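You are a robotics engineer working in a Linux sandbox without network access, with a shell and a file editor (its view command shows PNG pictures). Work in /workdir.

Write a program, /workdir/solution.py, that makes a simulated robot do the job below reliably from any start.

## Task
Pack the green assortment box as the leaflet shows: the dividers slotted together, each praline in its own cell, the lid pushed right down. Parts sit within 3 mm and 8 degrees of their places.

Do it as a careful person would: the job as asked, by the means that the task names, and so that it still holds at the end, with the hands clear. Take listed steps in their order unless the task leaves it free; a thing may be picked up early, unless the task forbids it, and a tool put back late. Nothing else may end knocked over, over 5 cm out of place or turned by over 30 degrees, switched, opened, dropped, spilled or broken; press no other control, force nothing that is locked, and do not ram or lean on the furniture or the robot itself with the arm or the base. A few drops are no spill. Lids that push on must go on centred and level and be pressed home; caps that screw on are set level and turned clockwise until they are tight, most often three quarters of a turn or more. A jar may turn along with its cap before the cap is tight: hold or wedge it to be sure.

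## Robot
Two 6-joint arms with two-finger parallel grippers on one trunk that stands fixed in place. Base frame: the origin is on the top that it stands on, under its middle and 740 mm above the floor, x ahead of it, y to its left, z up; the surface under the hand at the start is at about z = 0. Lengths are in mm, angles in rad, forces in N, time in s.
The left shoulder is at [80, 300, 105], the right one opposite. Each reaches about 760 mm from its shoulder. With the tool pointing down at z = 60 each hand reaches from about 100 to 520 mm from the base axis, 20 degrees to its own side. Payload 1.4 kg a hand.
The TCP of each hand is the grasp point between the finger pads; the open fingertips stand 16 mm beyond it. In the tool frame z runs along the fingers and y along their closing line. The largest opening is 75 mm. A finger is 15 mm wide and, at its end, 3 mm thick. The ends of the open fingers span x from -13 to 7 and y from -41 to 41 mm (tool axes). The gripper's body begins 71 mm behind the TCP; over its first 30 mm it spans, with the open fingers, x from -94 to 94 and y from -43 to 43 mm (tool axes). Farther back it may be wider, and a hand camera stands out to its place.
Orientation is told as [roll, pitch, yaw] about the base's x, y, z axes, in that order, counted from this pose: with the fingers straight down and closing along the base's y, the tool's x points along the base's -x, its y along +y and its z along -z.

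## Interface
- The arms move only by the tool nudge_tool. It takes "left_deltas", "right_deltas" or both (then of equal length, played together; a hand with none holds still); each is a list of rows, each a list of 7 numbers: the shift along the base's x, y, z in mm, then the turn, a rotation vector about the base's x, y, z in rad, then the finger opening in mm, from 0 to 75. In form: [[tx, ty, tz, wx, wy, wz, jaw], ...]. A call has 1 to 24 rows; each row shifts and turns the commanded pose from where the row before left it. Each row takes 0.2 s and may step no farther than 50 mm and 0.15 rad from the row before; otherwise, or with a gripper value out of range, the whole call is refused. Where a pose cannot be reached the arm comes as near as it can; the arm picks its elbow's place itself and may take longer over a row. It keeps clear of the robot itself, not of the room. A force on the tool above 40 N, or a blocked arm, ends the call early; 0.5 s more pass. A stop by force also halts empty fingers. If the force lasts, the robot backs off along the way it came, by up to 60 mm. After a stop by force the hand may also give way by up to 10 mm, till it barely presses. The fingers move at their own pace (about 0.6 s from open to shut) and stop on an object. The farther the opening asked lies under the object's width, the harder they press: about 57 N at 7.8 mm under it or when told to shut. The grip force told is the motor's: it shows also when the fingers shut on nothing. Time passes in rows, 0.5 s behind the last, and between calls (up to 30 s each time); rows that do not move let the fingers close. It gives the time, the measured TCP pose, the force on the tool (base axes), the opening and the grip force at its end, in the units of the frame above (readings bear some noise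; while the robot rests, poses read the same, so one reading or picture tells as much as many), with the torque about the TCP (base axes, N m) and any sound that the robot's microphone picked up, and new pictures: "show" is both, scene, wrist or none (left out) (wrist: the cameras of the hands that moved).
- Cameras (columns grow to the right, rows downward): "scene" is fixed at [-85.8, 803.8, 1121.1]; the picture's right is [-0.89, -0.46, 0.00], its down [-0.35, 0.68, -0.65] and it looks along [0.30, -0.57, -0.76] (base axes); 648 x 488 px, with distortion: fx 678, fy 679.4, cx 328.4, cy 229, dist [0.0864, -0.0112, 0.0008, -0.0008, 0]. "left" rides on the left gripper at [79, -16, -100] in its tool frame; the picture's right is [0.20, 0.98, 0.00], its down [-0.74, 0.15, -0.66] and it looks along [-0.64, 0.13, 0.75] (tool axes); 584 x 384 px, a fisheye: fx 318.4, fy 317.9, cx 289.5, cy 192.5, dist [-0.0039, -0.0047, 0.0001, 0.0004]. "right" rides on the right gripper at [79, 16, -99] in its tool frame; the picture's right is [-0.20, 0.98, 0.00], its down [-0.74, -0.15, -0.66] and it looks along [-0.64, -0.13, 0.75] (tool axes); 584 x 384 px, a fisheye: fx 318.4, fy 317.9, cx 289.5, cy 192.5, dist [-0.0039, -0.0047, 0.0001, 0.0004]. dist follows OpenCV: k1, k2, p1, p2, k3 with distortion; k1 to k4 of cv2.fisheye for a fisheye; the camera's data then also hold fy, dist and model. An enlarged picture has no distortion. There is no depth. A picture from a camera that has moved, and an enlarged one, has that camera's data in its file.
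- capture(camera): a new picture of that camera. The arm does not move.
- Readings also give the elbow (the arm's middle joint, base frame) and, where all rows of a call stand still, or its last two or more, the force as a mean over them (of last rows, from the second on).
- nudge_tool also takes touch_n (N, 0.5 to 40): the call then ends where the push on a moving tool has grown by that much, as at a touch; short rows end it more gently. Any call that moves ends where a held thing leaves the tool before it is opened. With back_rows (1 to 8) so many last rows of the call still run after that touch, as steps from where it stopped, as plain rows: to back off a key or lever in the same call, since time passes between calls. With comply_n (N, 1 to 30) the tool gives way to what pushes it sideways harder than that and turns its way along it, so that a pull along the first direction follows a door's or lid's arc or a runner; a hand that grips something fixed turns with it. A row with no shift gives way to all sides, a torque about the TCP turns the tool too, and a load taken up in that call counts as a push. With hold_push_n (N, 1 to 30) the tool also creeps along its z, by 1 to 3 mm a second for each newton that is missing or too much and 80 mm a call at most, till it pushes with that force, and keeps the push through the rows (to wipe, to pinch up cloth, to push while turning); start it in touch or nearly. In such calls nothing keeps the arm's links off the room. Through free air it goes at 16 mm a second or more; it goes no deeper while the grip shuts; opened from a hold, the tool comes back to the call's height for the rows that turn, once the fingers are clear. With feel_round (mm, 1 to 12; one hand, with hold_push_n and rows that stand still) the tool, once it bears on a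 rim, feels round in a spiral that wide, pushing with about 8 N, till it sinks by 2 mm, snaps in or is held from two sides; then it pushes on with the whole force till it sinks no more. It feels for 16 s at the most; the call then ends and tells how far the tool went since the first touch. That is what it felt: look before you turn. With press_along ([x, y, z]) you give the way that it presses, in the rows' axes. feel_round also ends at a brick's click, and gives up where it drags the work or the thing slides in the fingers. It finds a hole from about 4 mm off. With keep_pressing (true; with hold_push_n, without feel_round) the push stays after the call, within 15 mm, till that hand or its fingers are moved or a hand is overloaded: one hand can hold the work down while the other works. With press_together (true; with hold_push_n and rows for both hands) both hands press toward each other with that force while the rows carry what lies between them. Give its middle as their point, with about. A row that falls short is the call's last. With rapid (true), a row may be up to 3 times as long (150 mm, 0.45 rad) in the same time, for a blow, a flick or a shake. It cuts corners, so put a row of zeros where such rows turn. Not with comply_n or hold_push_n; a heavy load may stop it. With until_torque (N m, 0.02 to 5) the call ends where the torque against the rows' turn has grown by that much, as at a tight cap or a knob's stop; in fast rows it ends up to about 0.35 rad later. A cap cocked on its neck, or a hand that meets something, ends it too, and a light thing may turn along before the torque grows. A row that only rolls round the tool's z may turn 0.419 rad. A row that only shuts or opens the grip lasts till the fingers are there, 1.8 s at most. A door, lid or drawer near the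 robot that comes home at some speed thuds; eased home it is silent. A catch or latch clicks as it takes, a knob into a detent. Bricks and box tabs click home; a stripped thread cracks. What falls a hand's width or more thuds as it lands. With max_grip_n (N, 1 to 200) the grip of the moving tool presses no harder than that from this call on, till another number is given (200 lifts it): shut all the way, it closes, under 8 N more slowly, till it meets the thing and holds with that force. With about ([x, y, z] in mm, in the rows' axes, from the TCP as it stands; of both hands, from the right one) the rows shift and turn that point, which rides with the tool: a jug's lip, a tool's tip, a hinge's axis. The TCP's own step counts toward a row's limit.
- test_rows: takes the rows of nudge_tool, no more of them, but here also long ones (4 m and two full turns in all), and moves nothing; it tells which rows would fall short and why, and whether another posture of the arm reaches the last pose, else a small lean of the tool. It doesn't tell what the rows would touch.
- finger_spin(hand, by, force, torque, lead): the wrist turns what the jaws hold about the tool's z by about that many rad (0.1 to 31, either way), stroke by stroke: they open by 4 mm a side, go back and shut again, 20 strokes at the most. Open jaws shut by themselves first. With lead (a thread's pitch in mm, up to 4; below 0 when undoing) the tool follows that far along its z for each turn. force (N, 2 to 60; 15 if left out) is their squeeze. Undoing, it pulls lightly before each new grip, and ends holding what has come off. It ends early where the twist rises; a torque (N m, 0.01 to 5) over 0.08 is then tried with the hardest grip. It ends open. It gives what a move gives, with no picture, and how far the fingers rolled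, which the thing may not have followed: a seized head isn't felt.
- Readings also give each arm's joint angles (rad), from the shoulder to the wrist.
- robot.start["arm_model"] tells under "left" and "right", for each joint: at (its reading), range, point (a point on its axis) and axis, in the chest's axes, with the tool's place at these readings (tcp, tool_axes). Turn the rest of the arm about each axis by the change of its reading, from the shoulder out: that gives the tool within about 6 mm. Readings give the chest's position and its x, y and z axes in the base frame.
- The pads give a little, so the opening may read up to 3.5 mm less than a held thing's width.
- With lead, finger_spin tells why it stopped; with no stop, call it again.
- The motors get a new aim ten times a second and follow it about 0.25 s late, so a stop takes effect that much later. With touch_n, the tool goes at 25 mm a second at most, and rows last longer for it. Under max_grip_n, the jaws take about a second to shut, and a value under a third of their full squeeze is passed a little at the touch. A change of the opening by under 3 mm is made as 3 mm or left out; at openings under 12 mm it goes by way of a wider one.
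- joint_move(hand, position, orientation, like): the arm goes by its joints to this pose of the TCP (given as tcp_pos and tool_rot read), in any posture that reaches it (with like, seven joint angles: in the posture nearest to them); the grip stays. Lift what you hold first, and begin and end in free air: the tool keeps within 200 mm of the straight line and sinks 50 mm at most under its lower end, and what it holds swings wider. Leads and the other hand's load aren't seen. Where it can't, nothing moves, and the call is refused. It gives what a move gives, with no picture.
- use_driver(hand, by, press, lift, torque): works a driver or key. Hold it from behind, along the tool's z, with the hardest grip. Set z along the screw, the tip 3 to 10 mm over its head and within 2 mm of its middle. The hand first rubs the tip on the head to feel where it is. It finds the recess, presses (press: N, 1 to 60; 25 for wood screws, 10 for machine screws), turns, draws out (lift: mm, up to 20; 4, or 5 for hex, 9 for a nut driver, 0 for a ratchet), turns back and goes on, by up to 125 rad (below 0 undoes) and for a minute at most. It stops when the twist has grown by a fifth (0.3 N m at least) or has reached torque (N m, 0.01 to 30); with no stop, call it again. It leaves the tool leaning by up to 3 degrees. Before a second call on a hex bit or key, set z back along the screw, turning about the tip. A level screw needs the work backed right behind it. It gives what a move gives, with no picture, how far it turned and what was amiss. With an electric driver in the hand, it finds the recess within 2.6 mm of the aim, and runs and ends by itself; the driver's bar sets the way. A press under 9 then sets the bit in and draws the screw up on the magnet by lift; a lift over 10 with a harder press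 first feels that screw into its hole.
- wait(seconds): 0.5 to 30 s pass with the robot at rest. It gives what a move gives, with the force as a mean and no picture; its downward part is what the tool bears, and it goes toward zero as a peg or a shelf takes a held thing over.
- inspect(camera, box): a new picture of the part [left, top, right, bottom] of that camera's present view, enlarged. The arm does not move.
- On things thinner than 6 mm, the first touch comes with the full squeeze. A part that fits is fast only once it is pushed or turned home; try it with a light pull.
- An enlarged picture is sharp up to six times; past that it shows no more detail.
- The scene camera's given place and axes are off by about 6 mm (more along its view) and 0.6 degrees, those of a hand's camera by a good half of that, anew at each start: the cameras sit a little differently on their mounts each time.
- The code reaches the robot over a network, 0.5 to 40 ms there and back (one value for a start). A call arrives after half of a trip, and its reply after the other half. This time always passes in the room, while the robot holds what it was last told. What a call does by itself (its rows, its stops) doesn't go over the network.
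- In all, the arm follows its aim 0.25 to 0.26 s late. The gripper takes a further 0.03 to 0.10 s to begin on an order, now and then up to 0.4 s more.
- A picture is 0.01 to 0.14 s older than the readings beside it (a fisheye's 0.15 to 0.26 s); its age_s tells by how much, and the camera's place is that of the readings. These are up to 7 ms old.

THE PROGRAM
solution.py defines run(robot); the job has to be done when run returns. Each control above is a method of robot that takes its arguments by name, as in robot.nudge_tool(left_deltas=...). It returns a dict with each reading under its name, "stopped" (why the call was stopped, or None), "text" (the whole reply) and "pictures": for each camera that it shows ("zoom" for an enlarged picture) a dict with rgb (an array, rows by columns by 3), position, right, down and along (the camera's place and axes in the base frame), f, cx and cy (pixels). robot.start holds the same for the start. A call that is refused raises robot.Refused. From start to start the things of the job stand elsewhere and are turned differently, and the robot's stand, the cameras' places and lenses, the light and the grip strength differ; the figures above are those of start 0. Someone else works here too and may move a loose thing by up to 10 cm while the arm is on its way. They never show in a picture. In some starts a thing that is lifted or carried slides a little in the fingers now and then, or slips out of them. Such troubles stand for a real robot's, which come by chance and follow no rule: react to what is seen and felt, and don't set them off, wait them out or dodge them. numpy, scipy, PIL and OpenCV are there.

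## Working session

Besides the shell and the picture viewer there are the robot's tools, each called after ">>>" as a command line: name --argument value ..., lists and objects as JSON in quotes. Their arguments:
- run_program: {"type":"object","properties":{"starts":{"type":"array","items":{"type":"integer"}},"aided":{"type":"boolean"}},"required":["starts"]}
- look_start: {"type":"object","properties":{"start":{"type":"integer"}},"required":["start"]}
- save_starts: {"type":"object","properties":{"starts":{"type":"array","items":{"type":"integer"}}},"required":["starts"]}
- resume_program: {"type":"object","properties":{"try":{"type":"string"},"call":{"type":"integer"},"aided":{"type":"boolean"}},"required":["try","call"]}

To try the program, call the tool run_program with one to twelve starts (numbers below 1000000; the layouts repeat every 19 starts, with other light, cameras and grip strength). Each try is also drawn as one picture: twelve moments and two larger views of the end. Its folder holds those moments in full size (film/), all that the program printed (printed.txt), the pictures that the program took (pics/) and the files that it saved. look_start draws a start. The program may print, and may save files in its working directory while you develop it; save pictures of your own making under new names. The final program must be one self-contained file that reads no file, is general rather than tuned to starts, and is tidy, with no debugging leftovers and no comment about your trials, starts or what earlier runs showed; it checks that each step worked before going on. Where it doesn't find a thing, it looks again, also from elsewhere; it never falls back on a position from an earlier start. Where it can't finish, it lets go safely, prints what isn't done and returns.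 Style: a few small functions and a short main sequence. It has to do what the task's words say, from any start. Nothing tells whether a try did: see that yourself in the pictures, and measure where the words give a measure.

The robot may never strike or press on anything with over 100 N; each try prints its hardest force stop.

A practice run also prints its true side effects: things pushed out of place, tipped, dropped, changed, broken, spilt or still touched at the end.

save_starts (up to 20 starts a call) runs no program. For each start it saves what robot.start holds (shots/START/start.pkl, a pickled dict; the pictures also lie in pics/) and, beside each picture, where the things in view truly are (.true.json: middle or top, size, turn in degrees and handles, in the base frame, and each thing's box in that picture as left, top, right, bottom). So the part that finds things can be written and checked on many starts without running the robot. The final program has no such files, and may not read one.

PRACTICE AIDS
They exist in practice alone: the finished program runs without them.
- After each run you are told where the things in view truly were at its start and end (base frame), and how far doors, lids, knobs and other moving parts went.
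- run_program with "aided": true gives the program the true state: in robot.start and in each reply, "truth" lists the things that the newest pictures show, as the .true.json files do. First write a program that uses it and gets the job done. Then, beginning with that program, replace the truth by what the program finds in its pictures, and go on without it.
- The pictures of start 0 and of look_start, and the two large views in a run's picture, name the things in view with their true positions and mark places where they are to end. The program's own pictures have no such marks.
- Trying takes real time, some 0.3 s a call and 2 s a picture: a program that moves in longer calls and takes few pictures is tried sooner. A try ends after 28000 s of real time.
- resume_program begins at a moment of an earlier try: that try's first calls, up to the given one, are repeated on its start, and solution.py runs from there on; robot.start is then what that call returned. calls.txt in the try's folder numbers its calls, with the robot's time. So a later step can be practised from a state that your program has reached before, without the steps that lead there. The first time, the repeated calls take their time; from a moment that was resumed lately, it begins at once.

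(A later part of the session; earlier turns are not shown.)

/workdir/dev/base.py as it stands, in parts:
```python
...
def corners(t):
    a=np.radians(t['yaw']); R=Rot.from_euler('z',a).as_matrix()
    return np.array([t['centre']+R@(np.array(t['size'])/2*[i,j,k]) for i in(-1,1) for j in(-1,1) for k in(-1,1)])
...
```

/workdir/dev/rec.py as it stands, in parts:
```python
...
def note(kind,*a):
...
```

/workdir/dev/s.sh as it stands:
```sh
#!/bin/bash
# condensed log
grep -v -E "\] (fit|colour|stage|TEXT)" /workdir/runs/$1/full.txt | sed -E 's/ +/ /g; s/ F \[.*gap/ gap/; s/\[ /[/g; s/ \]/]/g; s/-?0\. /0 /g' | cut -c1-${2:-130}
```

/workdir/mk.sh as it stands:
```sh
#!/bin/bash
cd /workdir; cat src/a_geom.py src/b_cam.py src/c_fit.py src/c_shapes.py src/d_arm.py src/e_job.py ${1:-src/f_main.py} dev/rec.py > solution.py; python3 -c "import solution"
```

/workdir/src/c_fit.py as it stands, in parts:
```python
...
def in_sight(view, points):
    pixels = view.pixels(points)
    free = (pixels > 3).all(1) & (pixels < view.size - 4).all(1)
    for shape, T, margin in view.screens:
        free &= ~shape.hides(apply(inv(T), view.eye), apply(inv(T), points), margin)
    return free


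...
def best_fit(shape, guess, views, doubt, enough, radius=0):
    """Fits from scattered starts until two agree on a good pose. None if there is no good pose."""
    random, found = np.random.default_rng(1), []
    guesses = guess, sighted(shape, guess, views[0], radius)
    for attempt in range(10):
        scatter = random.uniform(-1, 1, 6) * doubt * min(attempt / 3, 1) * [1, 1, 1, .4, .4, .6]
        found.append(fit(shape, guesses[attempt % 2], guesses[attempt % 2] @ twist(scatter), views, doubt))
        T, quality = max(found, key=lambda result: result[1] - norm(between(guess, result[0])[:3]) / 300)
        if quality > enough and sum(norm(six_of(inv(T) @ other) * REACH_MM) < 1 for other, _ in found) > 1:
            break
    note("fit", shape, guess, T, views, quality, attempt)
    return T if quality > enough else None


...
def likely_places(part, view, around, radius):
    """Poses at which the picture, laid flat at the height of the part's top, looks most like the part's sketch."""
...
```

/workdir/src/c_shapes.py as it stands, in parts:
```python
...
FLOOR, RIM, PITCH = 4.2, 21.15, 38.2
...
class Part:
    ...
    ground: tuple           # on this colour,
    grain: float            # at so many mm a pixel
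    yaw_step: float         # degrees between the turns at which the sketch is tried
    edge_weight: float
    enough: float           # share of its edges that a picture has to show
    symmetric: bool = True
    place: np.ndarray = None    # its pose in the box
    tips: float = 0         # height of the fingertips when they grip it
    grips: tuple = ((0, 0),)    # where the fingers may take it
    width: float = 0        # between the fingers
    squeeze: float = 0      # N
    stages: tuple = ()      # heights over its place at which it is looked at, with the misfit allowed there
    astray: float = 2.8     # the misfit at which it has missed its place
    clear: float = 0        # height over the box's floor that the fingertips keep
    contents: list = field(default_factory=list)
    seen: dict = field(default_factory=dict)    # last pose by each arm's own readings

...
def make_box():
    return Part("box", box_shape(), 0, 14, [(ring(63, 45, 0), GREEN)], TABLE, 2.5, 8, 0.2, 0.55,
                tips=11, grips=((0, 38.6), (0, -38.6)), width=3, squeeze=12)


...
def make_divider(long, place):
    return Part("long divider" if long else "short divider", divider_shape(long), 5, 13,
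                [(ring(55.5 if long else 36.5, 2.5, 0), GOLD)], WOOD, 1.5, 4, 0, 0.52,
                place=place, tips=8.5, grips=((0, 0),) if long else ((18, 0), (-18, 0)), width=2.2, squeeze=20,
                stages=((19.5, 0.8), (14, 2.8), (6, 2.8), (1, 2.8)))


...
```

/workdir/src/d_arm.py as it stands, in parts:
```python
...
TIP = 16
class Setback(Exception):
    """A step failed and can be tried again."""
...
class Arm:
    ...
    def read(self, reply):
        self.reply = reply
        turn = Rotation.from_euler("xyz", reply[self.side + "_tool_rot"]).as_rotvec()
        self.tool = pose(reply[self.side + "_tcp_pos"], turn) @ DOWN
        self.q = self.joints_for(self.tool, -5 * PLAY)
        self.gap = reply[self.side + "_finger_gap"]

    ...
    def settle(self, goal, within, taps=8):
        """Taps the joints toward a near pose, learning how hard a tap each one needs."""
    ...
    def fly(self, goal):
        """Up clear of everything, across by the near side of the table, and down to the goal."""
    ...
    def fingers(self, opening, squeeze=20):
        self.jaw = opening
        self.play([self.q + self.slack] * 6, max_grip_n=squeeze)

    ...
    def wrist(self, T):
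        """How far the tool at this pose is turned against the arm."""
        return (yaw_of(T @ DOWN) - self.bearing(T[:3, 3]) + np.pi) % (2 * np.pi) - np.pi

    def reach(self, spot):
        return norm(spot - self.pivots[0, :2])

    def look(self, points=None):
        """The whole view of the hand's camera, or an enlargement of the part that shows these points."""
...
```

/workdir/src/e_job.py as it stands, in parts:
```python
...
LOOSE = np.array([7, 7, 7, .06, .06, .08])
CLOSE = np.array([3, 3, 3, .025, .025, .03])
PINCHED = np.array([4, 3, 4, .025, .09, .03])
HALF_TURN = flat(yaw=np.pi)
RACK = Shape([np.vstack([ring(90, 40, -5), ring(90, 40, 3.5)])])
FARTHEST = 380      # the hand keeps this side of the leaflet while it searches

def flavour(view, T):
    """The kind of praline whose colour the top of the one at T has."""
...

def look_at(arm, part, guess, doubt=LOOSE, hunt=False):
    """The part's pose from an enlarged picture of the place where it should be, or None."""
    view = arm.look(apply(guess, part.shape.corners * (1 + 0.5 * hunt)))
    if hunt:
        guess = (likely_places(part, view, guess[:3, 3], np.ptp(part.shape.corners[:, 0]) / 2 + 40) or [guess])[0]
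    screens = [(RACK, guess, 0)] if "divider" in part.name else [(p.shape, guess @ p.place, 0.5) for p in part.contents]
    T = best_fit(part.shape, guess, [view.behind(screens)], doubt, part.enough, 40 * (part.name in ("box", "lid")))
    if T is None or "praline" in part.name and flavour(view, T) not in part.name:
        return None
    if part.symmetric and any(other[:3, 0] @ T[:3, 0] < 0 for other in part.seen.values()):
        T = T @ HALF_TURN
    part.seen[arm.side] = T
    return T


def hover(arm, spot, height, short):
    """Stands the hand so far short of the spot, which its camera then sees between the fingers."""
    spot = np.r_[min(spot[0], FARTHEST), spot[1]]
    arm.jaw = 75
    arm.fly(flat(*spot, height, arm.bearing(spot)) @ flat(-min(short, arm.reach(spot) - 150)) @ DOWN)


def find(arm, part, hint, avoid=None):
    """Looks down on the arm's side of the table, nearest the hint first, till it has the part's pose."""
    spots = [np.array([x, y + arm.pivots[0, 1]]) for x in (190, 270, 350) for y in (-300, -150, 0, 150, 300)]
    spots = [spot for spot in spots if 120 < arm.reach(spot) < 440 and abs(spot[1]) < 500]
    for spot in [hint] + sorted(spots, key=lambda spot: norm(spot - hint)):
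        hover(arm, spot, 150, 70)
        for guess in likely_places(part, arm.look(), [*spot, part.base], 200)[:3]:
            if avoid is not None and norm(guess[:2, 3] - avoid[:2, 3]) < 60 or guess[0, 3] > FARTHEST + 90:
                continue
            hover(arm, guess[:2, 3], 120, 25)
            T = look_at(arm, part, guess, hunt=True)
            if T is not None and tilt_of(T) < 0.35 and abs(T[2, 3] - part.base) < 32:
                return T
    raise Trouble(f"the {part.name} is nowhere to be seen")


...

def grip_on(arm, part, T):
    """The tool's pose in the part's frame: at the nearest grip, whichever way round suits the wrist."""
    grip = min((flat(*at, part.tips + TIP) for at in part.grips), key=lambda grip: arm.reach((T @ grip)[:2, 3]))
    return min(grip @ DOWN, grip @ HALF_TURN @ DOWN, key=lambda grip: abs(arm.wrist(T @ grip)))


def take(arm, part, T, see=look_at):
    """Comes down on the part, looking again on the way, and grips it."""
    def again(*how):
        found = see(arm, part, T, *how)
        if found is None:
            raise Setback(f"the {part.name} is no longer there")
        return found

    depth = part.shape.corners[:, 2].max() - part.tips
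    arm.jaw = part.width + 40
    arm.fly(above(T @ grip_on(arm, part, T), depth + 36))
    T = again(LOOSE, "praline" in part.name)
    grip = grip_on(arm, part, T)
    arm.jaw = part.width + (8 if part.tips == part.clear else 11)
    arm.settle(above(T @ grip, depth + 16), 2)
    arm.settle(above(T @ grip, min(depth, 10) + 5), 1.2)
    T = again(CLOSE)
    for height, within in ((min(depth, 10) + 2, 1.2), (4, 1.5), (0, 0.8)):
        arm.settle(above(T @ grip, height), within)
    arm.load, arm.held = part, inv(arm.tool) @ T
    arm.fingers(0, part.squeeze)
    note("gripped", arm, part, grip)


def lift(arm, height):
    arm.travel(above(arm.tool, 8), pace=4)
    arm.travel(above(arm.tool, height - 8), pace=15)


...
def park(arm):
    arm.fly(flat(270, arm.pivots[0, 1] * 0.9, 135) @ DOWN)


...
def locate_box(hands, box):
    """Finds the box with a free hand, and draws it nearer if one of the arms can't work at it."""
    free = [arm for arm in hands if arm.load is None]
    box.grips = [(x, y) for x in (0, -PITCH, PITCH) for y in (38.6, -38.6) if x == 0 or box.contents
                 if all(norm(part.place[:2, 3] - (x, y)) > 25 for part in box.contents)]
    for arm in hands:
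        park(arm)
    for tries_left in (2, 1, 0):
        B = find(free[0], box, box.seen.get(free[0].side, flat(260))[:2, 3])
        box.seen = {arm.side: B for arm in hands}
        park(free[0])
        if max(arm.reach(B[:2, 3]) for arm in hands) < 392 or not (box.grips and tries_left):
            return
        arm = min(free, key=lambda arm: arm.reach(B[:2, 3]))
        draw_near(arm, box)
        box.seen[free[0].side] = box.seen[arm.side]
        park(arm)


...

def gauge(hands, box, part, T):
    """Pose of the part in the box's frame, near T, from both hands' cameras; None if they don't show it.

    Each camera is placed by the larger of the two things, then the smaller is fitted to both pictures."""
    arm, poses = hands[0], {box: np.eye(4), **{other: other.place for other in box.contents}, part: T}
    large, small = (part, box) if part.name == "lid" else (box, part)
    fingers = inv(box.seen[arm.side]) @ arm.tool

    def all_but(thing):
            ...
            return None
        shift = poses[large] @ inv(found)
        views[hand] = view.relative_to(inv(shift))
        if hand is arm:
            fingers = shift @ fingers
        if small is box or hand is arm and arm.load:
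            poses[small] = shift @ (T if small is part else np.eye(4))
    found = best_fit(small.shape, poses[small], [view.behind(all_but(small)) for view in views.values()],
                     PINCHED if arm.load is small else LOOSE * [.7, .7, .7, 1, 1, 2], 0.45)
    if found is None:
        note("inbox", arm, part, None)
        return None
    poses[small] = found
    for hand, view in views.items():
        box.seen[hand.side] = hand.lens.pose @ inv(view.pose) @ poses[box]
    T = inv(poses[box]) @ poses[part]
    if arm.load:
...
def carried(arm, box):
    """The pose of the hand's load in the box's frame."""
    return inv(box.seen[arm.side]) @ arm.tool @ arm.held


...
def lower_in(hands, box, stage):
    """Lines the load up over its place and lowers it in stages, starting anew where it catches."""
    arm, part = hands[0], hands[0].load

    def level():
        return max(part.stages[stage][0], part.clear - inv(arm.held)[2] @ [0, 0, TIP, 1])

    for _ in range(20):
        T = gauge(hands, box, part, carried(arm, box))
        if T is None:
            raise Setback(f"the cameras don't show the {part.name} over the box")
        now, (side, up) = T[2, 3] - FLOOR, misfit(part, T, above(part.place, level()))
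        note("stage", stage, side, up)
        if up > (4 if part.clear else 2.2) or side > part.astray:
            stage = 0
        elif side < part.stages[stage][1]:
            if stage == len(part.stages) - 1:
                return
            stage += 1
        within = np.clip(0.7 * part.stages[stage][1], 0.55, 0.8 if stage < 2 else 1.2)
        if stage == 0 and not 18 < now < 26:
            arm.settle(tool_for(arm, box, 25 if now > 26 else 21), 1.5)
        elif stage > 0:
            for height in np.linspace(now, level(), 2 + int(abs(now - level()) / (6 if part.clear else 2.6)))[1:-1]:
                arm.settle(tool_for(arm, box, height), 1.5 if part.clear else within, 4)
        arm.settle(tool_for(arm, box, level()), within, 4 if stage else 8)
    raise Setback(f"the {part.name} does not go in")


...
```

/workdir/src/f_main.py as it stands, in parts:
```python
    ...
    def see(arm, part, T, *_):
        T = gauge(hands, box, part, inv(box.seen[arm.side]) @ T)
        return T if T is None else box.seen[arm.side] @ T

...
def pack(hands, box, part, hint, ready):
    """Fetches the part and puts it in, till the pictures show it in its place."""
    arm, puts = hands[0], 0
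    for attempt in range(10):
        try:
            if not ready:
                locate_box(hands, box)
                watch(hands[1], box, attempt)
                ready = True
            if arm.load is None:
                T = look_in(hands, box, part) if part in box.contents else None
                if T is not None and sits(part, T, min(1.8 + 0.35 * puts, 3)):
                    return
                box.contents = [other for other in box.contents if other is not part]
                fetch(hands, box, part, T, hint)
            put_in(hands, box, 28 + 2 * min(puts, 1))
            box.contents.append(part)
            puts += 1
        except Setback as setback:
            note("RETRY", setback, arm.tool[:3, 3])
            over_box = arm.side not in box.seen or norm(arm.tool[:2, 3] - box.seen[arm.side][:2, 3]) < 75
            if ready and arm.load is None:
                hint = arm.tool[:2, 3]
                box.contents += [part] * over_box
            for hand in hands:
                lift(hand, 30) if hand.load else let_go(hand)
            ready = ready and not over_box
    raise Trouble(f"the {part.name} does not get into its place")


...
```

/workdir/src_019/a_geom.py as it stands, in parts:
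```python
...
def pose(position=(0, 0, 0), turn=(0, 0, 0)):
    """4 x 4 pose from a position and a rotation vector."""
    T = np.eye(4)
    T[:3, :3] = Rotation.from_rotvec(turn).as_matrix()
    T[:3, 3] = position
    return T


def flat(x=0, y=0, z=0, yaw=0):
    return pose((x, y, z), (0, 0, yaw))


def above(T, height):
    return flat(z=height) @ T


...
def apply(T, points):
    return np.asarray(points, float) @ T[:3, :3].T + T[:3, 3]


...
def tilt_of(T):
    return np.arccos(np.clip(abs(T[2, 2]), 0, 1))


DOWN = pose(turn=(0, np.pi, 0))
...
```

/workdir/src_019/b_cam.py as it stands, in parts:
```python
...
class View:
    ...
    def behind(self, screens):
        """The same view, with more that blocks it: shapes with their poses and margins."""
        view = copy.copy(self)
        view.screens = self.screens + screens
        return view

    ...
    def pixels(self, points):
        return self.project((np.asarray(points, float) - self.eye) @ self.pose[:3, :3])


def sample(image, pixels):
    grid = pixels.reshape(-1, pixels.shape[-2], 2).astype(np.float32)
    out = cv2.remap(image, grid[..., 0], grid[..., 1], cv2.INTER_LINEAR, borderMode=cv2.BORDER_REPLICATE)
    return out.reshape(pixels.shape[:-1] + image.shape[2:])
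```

```bash
cd /workdir && python3 - <<'E'
p='src/c_fit.py'; s=open(p).read()
s=s.replace("if quality > enough and sum(","if quality > max(enough, 0.55) and sum(")
open(p,'w').write(s)

p='src/c_shapes.py'; s=open(p).read()
s=s.replace("grips: tuple = ((0, 0),)    # where the fingers may take it","grips: tuple = ((0, 0, 0), (0, 0, np.pi))   # where the fingers may take it, and how turned")
s=s.replace("tips=11, grips=((0, 38.6), (0, -38.6)), width=3","tips=11, width=3")
s=s.replace("grips=((0, 0),) if long else ((18, 0), (-18, 0)), width=2.2, squeeze=20,\n               ","grips=((18 * (not long), 0, 0), (-18 * (not long), 0, np.pi)),\n                width=2.2, squeeze=20,")
open(p,'w').write(s)

p='src/e_job.py'; s=open(p).read()
old=s[s.index('def look_at('):s.index('def hover(')]
new='''def is_whole(view, part, T):
    """Whether the top of the divider at T is in sight and has one colour from end to end."""
    top = apply(T, np.outer([-.92, -.8, -.6, -.2, .2, .6, .8, .92], [part.shape.corners[:, 0].max(), 0, 0]) + [0, 0, 17])
    tint = np.log(sample(view.soft, view.pixels(top)) + 0.03) @ part.shape.tint
    seen = in_sight(view, top)
    return seen.sum() > 6 and np.ptp(tint[seen]) < 0.22


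def look_at(arm, part, guess, doubt=LOOSE, hunt=False):
    """The part's pose from an enlarged picture of the place where it should be, or None."""
    view = arm.look(apply(guess, part.shape.corners * (1 + 0.5 * hunt)))
    radius = np.ptp(part.shape.corners[:, 0]) / 2 + 40 + 40 * ("divider" in part.name)
    for guess in (likely_places(part, view, guess[:3, 3], radius)[:3] if hunt else []) + [guess]:
        screens = [(other.shape, guess @ other.place, 0.5) for other in part.contents]
        screens += [(RACK, guess, 0)] * ("divider" in part.name)
        T = best_fit(part.shape, guess, [view.behind(screens)], doubt, part.enough, 40 * (part.name in ("box", "lid")))
        if T is None or "praline" in part.name and flavour(view, T) not in part.name:
            continue
        if hunt and "divider" in part.name and not is_whole(view, part, T):
            note("not whole")
            continue
        if part.symmetric and any(other[:3, 0] @ T[:3, 0] < 0 for other in part.seen.values()):
            T = T @ HALF_TURN
        part.seen[arm.side] = T
        return T
    return None


'''
s=s.replace(old,new)
s=s.replace('''            if avoid is not None and norm(guess[:2, 3] - avoid[:2, 3]) < 60 or guess[0, 3] > FARTHEST + 90:
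                continue
            hover(arm, guess[:2, 3], 120, 25)
            T = look_at(arm, part, guess, hunt=True)
            if T is not None and tilt_of(T) < 0.35 and abs(T[2, 3] - part.base) < 32:
                return T
''','''            if allowed(guess):
                hover(arm, guess[:2, 3], 120, 25)
                T = look_at(arm, part, guess, hunt=True)
                if T is not None and allowed(T):
                    return T
''')
s=s.replace('''till it has the part's pose."""
''','''till it has the part's pose."""
    def allowed(T):
        return (T[0, 3] < FARTHEST + 110 and tilt_of(T) < 0.35 and abs(T[2, 3] - part.base) < 32
                and (avoid is None or norm(T[:2, 3] - avoid[:2, 3]) > 60))

''')
old=s[s.index('def grip_on('):s.index('def lift(')]
new='''def grip_on(arm, part, T):
    """The tool's pose in the part's frame, at the grip that suits the arm best."""
    return min((flat(x, y, part.tips + TIP, yaw) @ DOWN for x, y, yaw in part.grips),
               key=lambda grip: arm.reach((T @ grip)[:2, 3]) + 300 * abs(arm.wrist(T @ grip)))


def take(arm, part, T, see=look_at):
    """Comes down on the part, looking again on the way, and grips it."""
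    def again(*how):
        found = see(arm, part, T, *how)
        if found is None or found[:3, 0] @ T[:3, 0] < 0.9:
            raise Setback(f"the {part.name} no longer lies as it did")
        return found

    grip, depth = grip_on(arm, part, T), part.shape.corners[:, 2].max() - part.tips
    arm.jaw = part.width + 40
    arm.fly(above(T @ grip, depth + 36))
    T = again(LOOSE, "praline" in part.name)
    arm.jaw = part.width + (8 if part.tips == part.clear else 11)
    arm.settle(above(T @ grip, depth + 16), 2)
    arm.settle(above(T @ grip, min(depth, 10) + 5), 1.2)
    T = again(CLOSE)
    for height, within in ((min(depth, 10) + 2, 1.2), (4, 1.5), (0, 0.8)):
        arm.settle(above(T @ grip, height), within)
    miss = (inv(arm.tool) @ T @ grip)[:3, 3]
    if norm(miss) > 4:
        raise Setback(f"the fingers don't get round the {part.name}")
    arm.load, arm.held = part, flat(y=-miss[1]) @ inv(arm.tool) @ T
    arm.fingers(0, part.squeeze)
    note("gripped", arm, part, grip)


'''
s=s.replace(old,new)
old=s[s.index('    box.grips = ['):s.index('    for arm in hands:\n        park(arm)')]
s=s.replace(old,'''    box.grips = [(x, y, yaw) for x in (0, -PITCH, PITCH) for y in (38.6, -38.6) for yaw in (0, np.pi)
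                 if all(norm(part.place[:2, 3] - (x, y)) > 25 for part in box.contents) and (x == 0 or box.contents)]
''')
s=s.replace('def gauge(hands, box, part, T):','def gauge(hands, box, part, T, doubt=ASKEW):')
s=s.replace('''                     PINCHED if arm.load is small else LOOSE * [.7, .7, .7, 1, 1, 2], 0.45)''','''                     doubt if small is part else LOOSE, 0.3 if arm.load is small else 0.42)''')
s=s.replace("PINCHED = np.array([4, 3, 4, .025, .09, .03])\n","PINCHED = np.array([4, 3, 4, .025, .09, .03])\nSAGGING = np.array([.6, .6, 3, .02, .03, .02])\nASKEW = np.array([5, 5, 5, .06, .06, .16])\n")
s=s.replace("T = gauge(hands, box, part, carried(arm, box))","T = gauge(hands, box, part, carried(arm, box), SAGGING if part.clear and stage else PINCHED)")
open(p,'w').write(s)
p='src/f_main.py'; s=open(p).read()
s=s.replace("arm, puts = hands[0], 0","arm, puts = hands[0], 2 * (part in box.contents)")
open(p,'w').write(s)
E
grep -n "def make_divider" -A6 src/c_shapes.py; ./mk.sh
```

```text
147:def make_divider(long, place):
148-    return Part("long divider" if long else "short divider", divider_shape(long), 5, 13,
149-                [(ring(55.5 if long else 36.5, 2.5, 0), GOLD)], WOOD, 1.5, 4, 0, 0.52,
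150-                place=place, tips=8.5, grips=((18 * (not long), 0, 0), (-18 * (not long), 0, np.pi)),
151-                width=2.2, squeeze=20, stages=((19.5, 0.8), (14, 2.8), (6, 2.8), (1, 2.8)))
152-
153-
```

>>> run_program --starts '[0,3,4,6]' --aided true

```text
start 0: the program ran to its end; ended at 935 s after 913 calls; force stops 0; side effects: wj raspberry broken; wj raspberry is still touched; picture: runs/021_start0/film.png
truly, at the start (base frame, mm): assortment box middle [309.0, -24.0, 11.0], turned -22.0 degrees; long divider middle [286.0, 320.0, 14.0], turned -85.0 degrees; short divider middle [206.0, 313.0, 14.0], turned -85.0 degrees; short divider middle [246.0, 316.0, 14.0], turned -85.0 degrees; dark praline middle [339.0, -233.0, 16.0], turned -62.0 degrees; white praline middle [273.0, -173.0, 16.0], turned -130.0 degrees; raspberry praline middle [338.0, -293.0, 16.0], turned -45.0 degrees; pistachio praline middle [272.0, -293.0, 16.0], turned -96.0 degrees; orange praline middle [339.0, -173.0, 16.0], turned -79.0 degrees; violet praline middle [273.0, -233.0, 16.0], turned -113.0 degrees; assortment box lid middle [366.0, 378.0, 33.0], turned 8.0 degrees; praline tray middle [306.0, -233.0, 4.0], turned -90.0 degrees; divider rack middle [281.0, 319.0, 5.0], turned -85.0 degrees; leaflet middle [569.0, -24.0, 133.0], turned -100.0 degrees
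truly, at the end (base frame, mm): assortment box middle [202.0, -18.0, 11.0], turned -18.0 degrees; long divider middle [202.0, -17.0, 13.0], turned 162.0 degrees; short divider middle [220.0, -23.0, 13.0], turned 74.0 degrees; short divider middle [184.0, -12.0, 13.0], turned 73.0 degrees; dark praline middle [233.0, -48.0, 16.0], turned -17.0 degrees; white praline middle [196.0, -35.0, 16.0], turned 162.0 degrees; raspberry praline middle [160.0, -25.0, 16.0], turned 162.0 degrees; pistachio praline middle [245.0, -11.0, 16.0], turned 162.0 degrees; orange praline middle [208.0, 1.0, 16.0], turned 162.0 degrees; violet praline middle [172.0, 13.0, 16.0], turned 163.0 degrees; assortment box lid middle [366.0, 378.0, 33.0], turned 8.0 degrees; divider rack middle [280.0, 319.0, 5.0], turned -86.0 degrees; praline tray middle [306.0, -233.0, 4.0], turned -90.0 degrees; leaflet middle [569.0, -24.0, 133.0], turned -100.0 degrees
[913] RETRY the fingers hold nothing [162.3 -25.7  38.9]
TypeError: can't multiply sequence by non-int of type 'numpy.bool'

start 3: the program ran to its end; ended at 693 s after 644 calls; force stops 0; side effects: none; picture: runs/021_start3/film.png
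truly, at the start (base frame, mm): assortment box middle [278.0, -2.0, 11.0], turned -70.0 degrees; long divider middle [283.0, 239.0, 14.0], turned -73.0 degrees; short divider middle [206.0, 217.0, 14.0], turned -73.0 degrees; short divider middle [245.0, 228.0, 14.0], turned -73.0 degrees; dark praline middle [333.0, -239.0, 16.0], turned -68.0 degrees; white praline middle [273.0, -173.0, 16.0], turned -136.0 degrees; raspberry praline middle [327.0, -299.0, 16.0], turned -51.0 degrees; pistachio praline middle [261.0, -293.0, 16.0], turned -102.0 degrees; orange praline middle [339.0, -180.0, 16.0], turned -85.0 degrees; violet praline middle [268.0, -233.0, 16.0], turned -119.0 degrees; assortment box lid middle [342.0, 257.0, 35.0], turned -73.0 degrees; praline tray middle [300.0, -236.0, 4.0], turned -96.0 degrees; divider rack middle [278.0, 238.0, 5.0], turned -73.0 degrees; leaflet middle [524.0, -21.0, 133.0], turned -90.0 degrees; roof rack middle [141.0, -270.0, -182.0], turned -90.0 degrees
truly, at the end (base frame, mm): assortment box middle [292.0, 4.0, 11.0], turned -69.0 degrees; long divider middle [292.0, 4.0, 13.0], turned -69.0 degrees; short divider middle [299.0, -14.0, 13.0], turned 20.0 degrees; short divider middle [286.0, 22.0, 13.0], turned 20.0 degrees; dark praline middle [291.0, -32.0, 16.0], turned 121.0 degrees; white praline middle [278.0, 0.0, 16.0], turned -63.0 degrees; raspberry praline middle [266.0, 34.0, 16.0], turned 107.0 degrees; pistachio praline middle [324.0, -24.0, 16.0], turned -67.0 degrees; orange praline middle [310.0, 11.0, 16.0], turned -68.0 degrees; violet praline middle [276.0, -296.0, 16.0], turned -117.0 degrees; assortment box lid middle [341.0, 256.0, 35.0], turned -74.0 degrees; praline tray middle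 [300.0, -236.0, 4.0], turned -96.0 degrees; divider rack middle [277.0, 238.0, 5.0], turned -74.0 degrees; roof rack middle [141.0, -270.0, -182.0], turned -90.0 degrees; leaflet middle [524.0, -21.0, 133.0], turned -90.0 degrees; pillar rack middle [141.0, -270.0, -342.0], turned -90.0 degrees
[644] RETRY the violet praline no longer lies as it did [ 260.5 -236.2   78.9]
TypeError: can't multiply sequence by non-int of type 'numpy.bool'

start 4: the program ran to its end; ended at 481 s after 425 calls; force stops 0; side effects: none; picture: runs/021_start4/film.png
truly, at the start (base frame, mm): assortment box middle [229.0, -77.0, 11.0], turned -7.0 degrees; long divider middle [311.0, 195.0, 14.0], turned -90.0 degrees; short divider middle [231.0, 195.0, 14.0], turned -90.0 degrees; short divider middle [271.0, 195.0, 14.0], turned -90.0 degrees; dark praline middle [339.0, -295.0, 16.0], turned -62.0 degrees; white praline middle [273.0, -235.0, 16.0], turned -130.0 degrees; raspberry praline middle [339.0, -355.0, 16.0], turned -45.0 degrees; pistachio praline middle [273.0, -355.0, 16.0], turned -96.0 degrees; orange praline middle [339.0, -235.0, 16.0], turned -79.0 degrees; violet praline middle [273.0, -295.0, 16.0], turned -113.0 degrees; assortment box lid middle [372.0, 195.0, 35.0], turned -90.0 degrees; praline tray middle [306.0, -295.0, 4.0], turned -90.0 degrees; divider rack middle [306.0, 195.0, 5.0], turned -90.0 degrees; leaflet middle [557.0, -134.0, 133.0], turned -78.0 degrees
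truly, at the end (base frame, mm): assortment box middle [208.0, -34.0, 11.0], turned -6.0 degrees; long divider middle [207.0, -35.0, 13.0], turned -6.0 degrees; short divider middle [227.0, -37.0, 13.0], turned -97.0 degrees; short divider middle [188.0, -33.0, 13.0], turned -96.0 degrees; dark praline middle [311.0, -349.0, 16.0], turned -65.0 degrees; white praline middle [210.0, -16.0, 16.0], turned 174.0 degrees; raspberry praline middle [247.0, -20.0, 16.0], turned -7.0 degrees; pistachio praline middle [273.0, -355.0, 16.0], turned -96.0 degrees; orange praline middle [339.0, -235.0, 16.0], turned -79.0 degrees; violet praline middle [273.0, -295.0, 16.0], turned -113.0 degrees; assortment box lid middle [372.0, 195.0, 35.0], turned -90.0 degrees; praline tray middle [306.0, -295.0, 4.0], turned -90.0 degrees; divider rack middle [307.0, 195.0, 5.0], turned -90.0 degrees; leaflet middle [557.0, -134.0, 133.0], turned -78.0 degrees
[425] RETRY the dark praline no longer lies as it did [ 330.1 -293.2   74.1]
TypeError: can't multiply sequence by non-int of type 'numpy.bool'

start 6: the program ran to its end; ended at 704 s after 614 calls; force stops 0; side effects: none; picture: runs/021_start6/film.png
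truly, at the start (base frame, mm): assortment box middle [319.0, 54.0, 11.0], turned 150.0 degrees; long divider middle [280.0, 304.0, 14.0], turned -118.0 degrees; short divider middle [210.0, 342.0, 14.0], turned -118.0 degrees; short divider middle [245.0, 323.0, 14.0], turned -118.0 degrees; dark praline middle [340.0, -174.0, 16.0], turned -64.0 degrees; white praline middle [276.0, -112.0, 16.0], turned -132.0 degrees; raspberry praline middle [338.0, -234.0, 16.0], turned -47.0 degrees; pistachio praline middle [272.0, -232.0, 16.0], turned -98.0 degrees; orange praline middle [342.0, -114.0, 16.0], turned -81.0 degrees; violet praline middle [274.0, -172.0, 16.0], turned -115.0 degrees; assortment box lid middle [334.0, 275.0, 35.0], turned -118.0 degrees; divider rack middle [276.0, 306.0, 5.0], turned -118.0 degrees; praline tray middle [307.0, -173.0, 4.0], turned -92.0 degrees; leaflet middle [552.0, 120.0, 133.0], turned -96.0 degrees
truly, at the end (base frame, mm): assortment box middle [205.0, 46.0, 11.0], turned 150.0 degrees; long divider middle [205.0, 46.0, 13.0], turned 150.0 degrees; short divider middle [221.0, 36.0, 13.0], turned 60.0 degrees; short divider middle [188.0, 55.0, 13.0], turned 60.0 degrees; dark praline middle [229.0, 11.0, 16.0], turned 151.0 degrees; white praline middle [196.0, 28.0, 16.0], turned -30.0 degrees; raspberry praline middle [163.0, 47.0, 16.0], turned 150.0 degrees; pistachio praline middle [247.0, 44.0, 16.0], turned -30.0 degrees; orange praline middle [214.0, 62.0, 16.0], turned -29.0 degrees; violet praline middle [181.0, 82.0, 16.0], turned -29.0 degrees; assortment box lid middle [206.0, 46.0, 29.0], turned 150.0 degrees; divider rack middle [274.0, 307.0, 5.0], turned -118.0 degrees; praline tray middle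 [307.0, -173.0, 4.0], turned -92.0 degrees; leaflet middle [552.0, 120.0, 133.0], turned -96.0 degrees
Done: the box is packed.
```

```bash
cd /workdir && dev/s.sh 021_start0 120 | sed -n '/STEP rasp/,$p' | grep -E "STEP|FINAL|gripped|RETRY|STOP" | sed -E 's/ held.*//' | cut -c1-75 | grep -v STEP; python3 -c "
import pickle,numpy as np,re
L=pickle.load(open('runs/021_start0/log.pkl','rb'))
for i in list(range(904,914)):
    n,k,o=L[i]; s='right'
    print(i,n[:5],o.get(s+'_tcp_pos'),o.get(s+'_contact_force'),o.get(s+'_finger_gap'),o.get(s+'_grasp_force'),[ (t['centre'],t['yaw'],t['tilt']) for t in o.get('truth',[]) if t['name'] in ('raspberry praline',)])
print(max((o.get('right_grasp_force',0),i) for i,(n,k,o) in enumerate(L)))
print({k for n,_,o in L for t in o.get('truth',[]) for k in t})
L=pickle.load(open('runs/021_start3/log.pkl','rb')); last=None
for i,(n,k,o) in enumerate(L):
    b=[t for t in o.get('truth',[]) if t['name']=='assortment box']
    if b and (last is None or np.abs(np.subtract(b[0]['centre'],last)).max()>1.5): last=b[0]['centre']; print(i,last,b[0]['yaw'],o.get('right_tcp_pos'),o.get('right_contact_force'),o.get('right_finger_gap'))
" | sed 's/\.0\b//g'
```

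```text
[306] gripped raspberry praline gap 21.8 F 6.0
[339] FINAL raspberry praline [-1.1 -1.4 0.1 -1. -0.1 0.3]
[377] gripped white praline gap 25.1 F 4.6
[407] FINAL white praline [-0.5 0.3 -0.6 0.6 0.1 0.4]
[422] gripped dark praline gap 22.4 F 4.2
[457] FINAL dark praline [-0.8 1.9 -1. 1.9 0.1 -1.3]
[477] gripped pistachio praline gap 23.8 F 7.3
[504] FINAL pistachio praline [1.7 -0.4 -1.5 0.5 -0.2 0.1]
[523] gripped orange praline gap 24.1 F 5.9
[551] FINAL orange praline [0.3 0.4 0 0.6 -1.1 0.4]
[572] gripped violet praline gap 21.4 F 2.7
[598] FINAL violet praline [0.1 1.5 0.2 0.9 -0.3 1.3]
[601] FINAL raspberry praline [-0.9 -3.6 1.2 -6.7 0.4 3.3]
[604] FINAL raspberry praline [-1.1 -3.7 1.3 -6.8 0.8 3.4]
[611] FINAL raspberry praline [-0.9 -3.7 1.4 -6.1 0.3 1.9]
[621] gripped raspberry praline gap 18.5 F 2.5
[640] FINAL raspberry praline [0.6 -3.1 1.2 -6.5 0.3 1.9]
[643] FINAL raspberry praline [0.6 -3.4 1.3 -6.9 0.4 2.1]
[649] FINAL raspberry praline [0.6 -3.5 1.4 -6.7 -0.1 0.3]
[655] gripped raspberry praline gap 18.5 F 3.5
[673] FINAL raspberry praline [0.1 -4.6 1.2 -6.8 0.7 1.1]
[676] FINAL raspberry praline [0.2 -4.8 1.3 -7. 0.6 1.2]
[683] FINAL raspberry praline [-0.6 -5.1 1.9 -7.2 2.3 -0.3]
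[689] gripped raspberry praline gap 18.5 F 3.4
[708] FINAL raspberry praline None
[711] FINAL raspberry praline [0.4 -4.8 1.6 -7.9 0.9 1.3]
[714] FINAL raspberry praline [0.5 -4.9 1.6 -8.1 0.9 1.5]
[719] FINAL raspberry praline [-0.1 -5.1 2. -7.9 2. -0.1]
[726] gripped raspberry praline gap 16.8 F 6.7
[758] FINAL raspberry praline [-0.2 -5.3 1.6 -8.8 0.8 2.5]
[761] FINAL raspberry praline [-0.2 -5.5 1.8 -9. 0.9 2.7]
[772] FINAL raspberry praline [0.1 -5.3 1.7 -7.5 -0.3 0.4]
[783] gripped raspberry praline gap 16.5 F 7.0
[809] FINAL raspberry praline [1.4 -3.5 1.6 -8.4 0.5 2.]
[812] FINAL raspberry praline [1.3 -3.7 1.7 -8.8 0.7 2.]
[818] FINAL raspberry praline [1.5 -3.7 1.7 -8. -0.5 -0.8]
[825] gripped raspberry praline gap 17.5 F 2.2
[844] FINAL raspberry praline None
[847] FINAL raspberry praline [1.2 -6. 1.7 -8.7 0.4 1.6]
[850] FINAL raspberry praline [0.9 -5.9 1.7 -8.8 1.1 1.8]
[856] FINAL raspberry praline [1.3 -6.1 1.7 -8.6 -0.4 -0.5]
[864] gripped raspberry praline gap 16.5 F 5.7
[883] FINAL raspberry praline [0.2 -4.5 1.7 -8.6 1.1 1.7]
[886] FINAL raspberry praline [0.3 -4.6 1.7 -8.8 1. 1.9]
[894] FINAL raspberry praline [0.4 -3.9 2.2 -5.9 0.9 -0.4]
[904] gripped raspberry praline gap 16.5 F 7.2
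[913] RETRY the fingers hold nothing [162.3 -25.7 38.9]
904 nudge [162.2, -23.2, 39.1] [0.1, -1.2, -0.4] 16.5 7.2 [([160, -22, 16], 162, 1)]
905 inspe None None None None [([160, -22, 16], 162, 1)]
906 inspe None None None None [([160, -22, 16], 162, 1)]
907 nudge [162.7, -23.1, 39.2] [2.3, 5, 2.7] 16.5 7.5 [([160, -22, 16], 162, 1)]
908 nudge [163.6, -22.1, 39.4] [1.7, 4.3, 2.6] 16.5 7.2 [([160, -22, 16], 162, 3)]
909 nudge [163.4, -21.1, 39.8] [2.3, 3.4, 1.7] 16.5 7.5 [([160, -21, 17], 162, 5)]
910 nudge [163, -22.4, 39.2] [0.4, 0, 0.2] 16.5 7.2 [([160, -22, 16], 162, 3)]
911 inspe None None None None [([160, -22, 16], 162, 3)]
912 inspe None None None None [([160, -22, 16], 162, 3)]
913 nudge [162.3, -25.7, 38.9] [-1, -2.9, -0.6] 16.2 6.8 [([160, -25, 16], 162, 2)]
(14, 31)
{'foot_top_z', 'tilt', 'centre', 'size', 'name', 'yaw'}
0 [278, -2, 11] -70 [400.6, -292.3, 123.1] [-0.4, 0.1, 0.1] 75
159 [279, -4, 11] -70 [323.9, -220.1, 115.6] [-0.8, -0.7, 0.1] 75
176 [277, -4, 11] -70 [323.9, -220.1, 115.7] [0.3, 0.6, -1] 75
597 [278, -2, 15] -70 [298.9, 4.1, 41.5] [-0.1, 0.1, -2.2] 30.6
598 [279, -1, 31] -70 [299.1, 5.5, 58] [-0.9, -1.6, -2.1] 30.6
599 [291, 4, 11] -69 [298.2, 3.6, 77.3] [-0.9, -0.1, -1.9] 75
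```

```bash
cd /workdir && dev/s.sh 021_start3 120 | sed -n '/STEP orange/,$p' | head -9; python3 -c "
import pickle,numpy as np,re
L=pickle.load(open('runs/021_start3/log.pkl','rb'))
for i in list(range(592,600)):
    n,k,o=L[i]; s='right'
    print(i,n[:5],o.get(s+'_tcp_pos'),o.get(s+'_contact_force'),o.get(s+'_finger_gap'),o.get(s+'_grasp_force'),[ (t['centre'],t['yaw'],t['tilt']) for t in o.get('truth',[]) if t['name'] in ('orange praline',)])
" | sed 's/\.0\b//g'; for r in 021_start3 021_start4 021_start6; do dev/s.sh $r 120 | grep -E "FINAL.*pral" | sed -E 's/ held.*//; s/FINAL //; s/ praline//' | tr '\n' ' '; echo; done; ls -la --time-style=full-iso runs/021_start*/full.txt | cut -c41-51,66-
```

```text
[546] STEP orange praline
[571] gripped orange praline gap 21.6 F 14.4 held err [0.2 0 -0.4 0 0 0.1]
[576] in box [-2. 8.4 44.3 0.7 1.1 -0.9] held [1.2 1.2 30 -0.5 1.3 0.7] gap 23.0
[585] in box [1. -0.1 20.5 0.4 -0.3 -0.7] held [1.2 1.1 30 -0.8 1.1 1.4] gap 23.0
[595] in box [0.5 0.5 1.7 1.1 1. 0.2] held [0.7 1. 30.7 -1.5 2. 1.3] gap 23.0
[601] FINAL orange praline [-0.6 -4.3 -0.2 0.2 0.5 0.7] held [0.7 1. 30.7 -1.5 2. 1.3] gap 75.0
[604] FINAL orange praline [-0.5 -4.4 -0.2 -0.1 0.3 0.8] held [0.7 1. 30.7 -1.5 2. 1.3] gap 66.1
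[613] FINAL orange praline [-0.1 -4.4 -0.2 -0.1 -0.2 0.6] held [0.7 1. 30.7 -1.5 2. 1.3] gap 33.2
[625] gripped orange praline gap 22.3 F 5.2 held err [-0.3 0.1 -0.2 0.1 0.1 0.2]
592 nudge [298.5, 2.2, 36.3] [-0.4, -1.1, 0.9] 23 3.2 [([294, 2, 19], -69, 1)]
593 nudge [298.2, 2.6, 36.4] [1.7, 2.6, -0.2] 23 3.4 [([294, 2, 19], -69, 1)]
594 inspe None None None None [([294, 2, 19], -69, 1)]
595 inspe None None None None [([294, 2, 19], -69, 1)]
596 nudge [298, 2.7, 36.4] [0.8, 1.2, 0] 30.6 0 [([295, 3, 16], -69, 0)]
597 nudge [298.9, 4.1, 41.5] [-0.1, 0.1, -2.2] 30.6 0 [([296, 5, 21], -69, 0)]
598 nudge [299.1, 5.5, 58] [-0.9, -1.6, -2.1] 30.6 0.1 [([297, 6, 37], -69, 1)]
599 nudge [298.2, 3.6, 77.3] [-0.9, -0.1, -1.9] 75 0.1 [([313, 12, 16], -68, 0)]
[371] raspberry [0.3 0.5 0.4 0.3 1.2 0.1] [438] white [-0.1 1.2 -0.2 -0.2 0.4 1.5] [489] dark [-0.3 -0.2 -0.3 -0.6 -0.2 1.5] [546] pistachio [-0.7 0.7 -0.5 1. 0.8 0.5] [601] orange [-0.6 -4.3 -0.2 0.2 0.5 0.7] [604] orange [-0.5 -4.4 -0.2 -0.1 0.3 0.8] [613] orange [-0.1 -4.4 -0.2 -0.1 -0.2 0.6] [638] orange [0.1 1. -0.2 0.6 0.9 0.2] 
[372] raspberry [-0.1 -0.4 0.4 -0.2 -1.5 0.2] [419] white [-0.2 0.1 -0.1 0.4 -0.1 1.] 
[282] raspberry [-0.7 0.1 0.3 0.1 0.5 -0.8] [338] white [-0.9 1.1 -0.3 0 -0.1 -0.1] [388] dark [-0.5 0.8 -0.3 -0.4 -0.3 0.4] [446] pistachio [0.8 -0.2 -0.4 0.1 -0.1 -0.2] [493] orange [0.1 0.4 -0.4 -0.2 -0.1 0.3] [536] violet [-0.1 -0.2 0.2 -0.1 -0.1 0.7] [539] raspberry [0 0.7 0.1 0.8 -0.8 -0.7] [542] white [-0.8 1.3 -0.3 -0.2 -0.2 -0.1] [545] dark [-0.5 0.9 -0.3 -0.1 -0.2 0.4] [548] pistachio [0.9 0 -0.4 0 0.1 -0.2] [551] orange [0 0.3 -0.4 -0.2 0 0.3] 
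1 15:34:00.0 runs/021_start0/full.txt
1 15:29:33.0 runs/021_start3/full.txt
1 15:25:22.0 runs/021_start4/full.txt
1 15:28:49.0 runs/021_start6/full.txt
```

```bash
cd /workdir && python3 -c "
import pickle,numpy as np,re
L=pickle.load(open('runs/021_start0/log.pkl','rb'))
for i in range(600,914):
    n,k,o=L[i]; s='right'
    if n!='nudge_tool' or 'right_deltas' not in k: continue
    F=np.array(o[s+'_contact_force']); t=[ (t['centre'],t['tilt']) for t in o.get('truth',[]) if t['name'] in ('raspberry praline',)]
    if np.linalg.norm(F)>7.5 or 'max_grip_n' in k or (t and t[0][1]>6): print(i,'G' if 'max_grip_n' in k else ' ',o[s+'_tcp_pos'][2],F,o[s+'_finger_gap'],o[s+'_grasp_force'],t,k['right_deltas'][-1][6])
" | sed 's/\.0\b//g' | cut -c1-100 | head -50
```

```text
621 G 39.1 [ 0.9 -1.5  0.4] 18.5 2.5 [([161, -23, 16], 0)] 0
635 G 38.2 [-0.1  1.1  0.2] 28.1 0.2 [([159, -25, 16], 0)] 28.2
655 G 38 [-0.7 -0.6  0. ] 18.5 3.5 [([160, -23, 16], 0)] 0
668 G 37.8 [-0.5 -2.2 -0.8] 28.4 0.1 [([160, -24, 16], 0)] 28.5
689 G 38.6 [ 1.3 -0.8  0. ] 18.5 3.4 [([161, -21, 16], 0)] 0
704 G 38.2 [-0.2 -0.5 -1.9] 27.1 0.1 [([160, -24, 16], 0)] 27.2
726 G 39.2 [ 0.1  0.1 -0.1] 16.8 6.7 [([160, -22, 16], 1)] 0
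732   40.5 [3.3 4.4 1.1] 16.8 6.2 [([163, -20, 17], 8)] 0
753 G 39.4 [ 0.6 -1.4 -0.4] 26.7 0.1 [([160, -24, 16], 0)] 26.5
783 G 38.1 [1.3 0.6 0.7] 16.5 7 [([161, -21, 16], 3)] 0
804 G 38.4 [ 0.8  1.8 -0.7] 26.4 0.1 [([158, -25, 16], 0)] 26.5
825 G 38.8 [-0.7 -0.9 -0.5] 17.5 2.2 [([159, -24, 16], 0)] 0
840 G 37.4 [-0.5 -1.1 -2. ] 26.7 0 [([159, -23, 16], 0)] 26.8
864 G 38.7 [-1.1 -2.   0.2] 16.5 5.7 [([160, -20, 16], 3)] 0
878 G 38.9 [-1.4 -3.3 -1.2] 26.4 0 [([159, -25, 16], 0)] 26.5
904 G 39.1 [ 0.1 -1.2 -0.4] 16.5 7.2 [([160, -22, 16], 1)] 0
```

```bash
cd /workdir; ls; ls src dev runs | head -100; wc -l src/*.py; cat mk.sh
```

```text
dev
mk.sh
pics
runs
shots
solution.py
src
src_019
start0
tmp
dev:
an1.py
an2.py
an3.py
an4.py
an5.py
an6.py
an7.py
base.py
d_arm_old.py
fit.py
lay.py
lib.py
m.py
m_lid.py
m_settle.py
mont.py
plot.py
rec.py
s.sh
slides.py
t1.py
t10.py
t11.py
t12.py
t13.py
t14.py
t15.py
t16.py
t2.py
t3.py
t4.py
t5.py
t6.py
t7.py
t8.py
t9.py
taps.py
taps2.py
taps3.py
v.py
ws.py
z.py

runs:
002_start7
003_start7
004_start10
004_start14
004_start16
004_start6
005_start0
006_start0
007_start0
008_start0
009_start1
010_start14
011_start11
012_start3
013_start3
014_start3
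015_start2
015_start3
016_start11
016_start3
017_start3
017_start5
018_start1
018_start12
018_start3
019_start0
019_start1
019_start3
019_start4
020_start0
020_start1
020_start3
020_start4
021_start0
021_start3
021_start4
021_start6

src:
a_geom.py
b_cam.py
c_fit.py
c_shapes.py
d_arm.py
e_job.py
f_main.py
   65 src/a_geom.py
   53 src/b_cam.py
  172 src/c_fit.py
  159 src/c_shapes.py
  189 src/d_arm.py
  301 src/e_job.py
   73 src/f_main.py
 1012 total
#!/bin/bash
cd /workdir; cat src/a_geom.py src/b_cam.py src/c_fit.py src/c_shapes.py src/d_arm.py src/e_job.py ${1:-src/f_main.py} dev/rec.py > solution.py; python3 -c "import solution"
```

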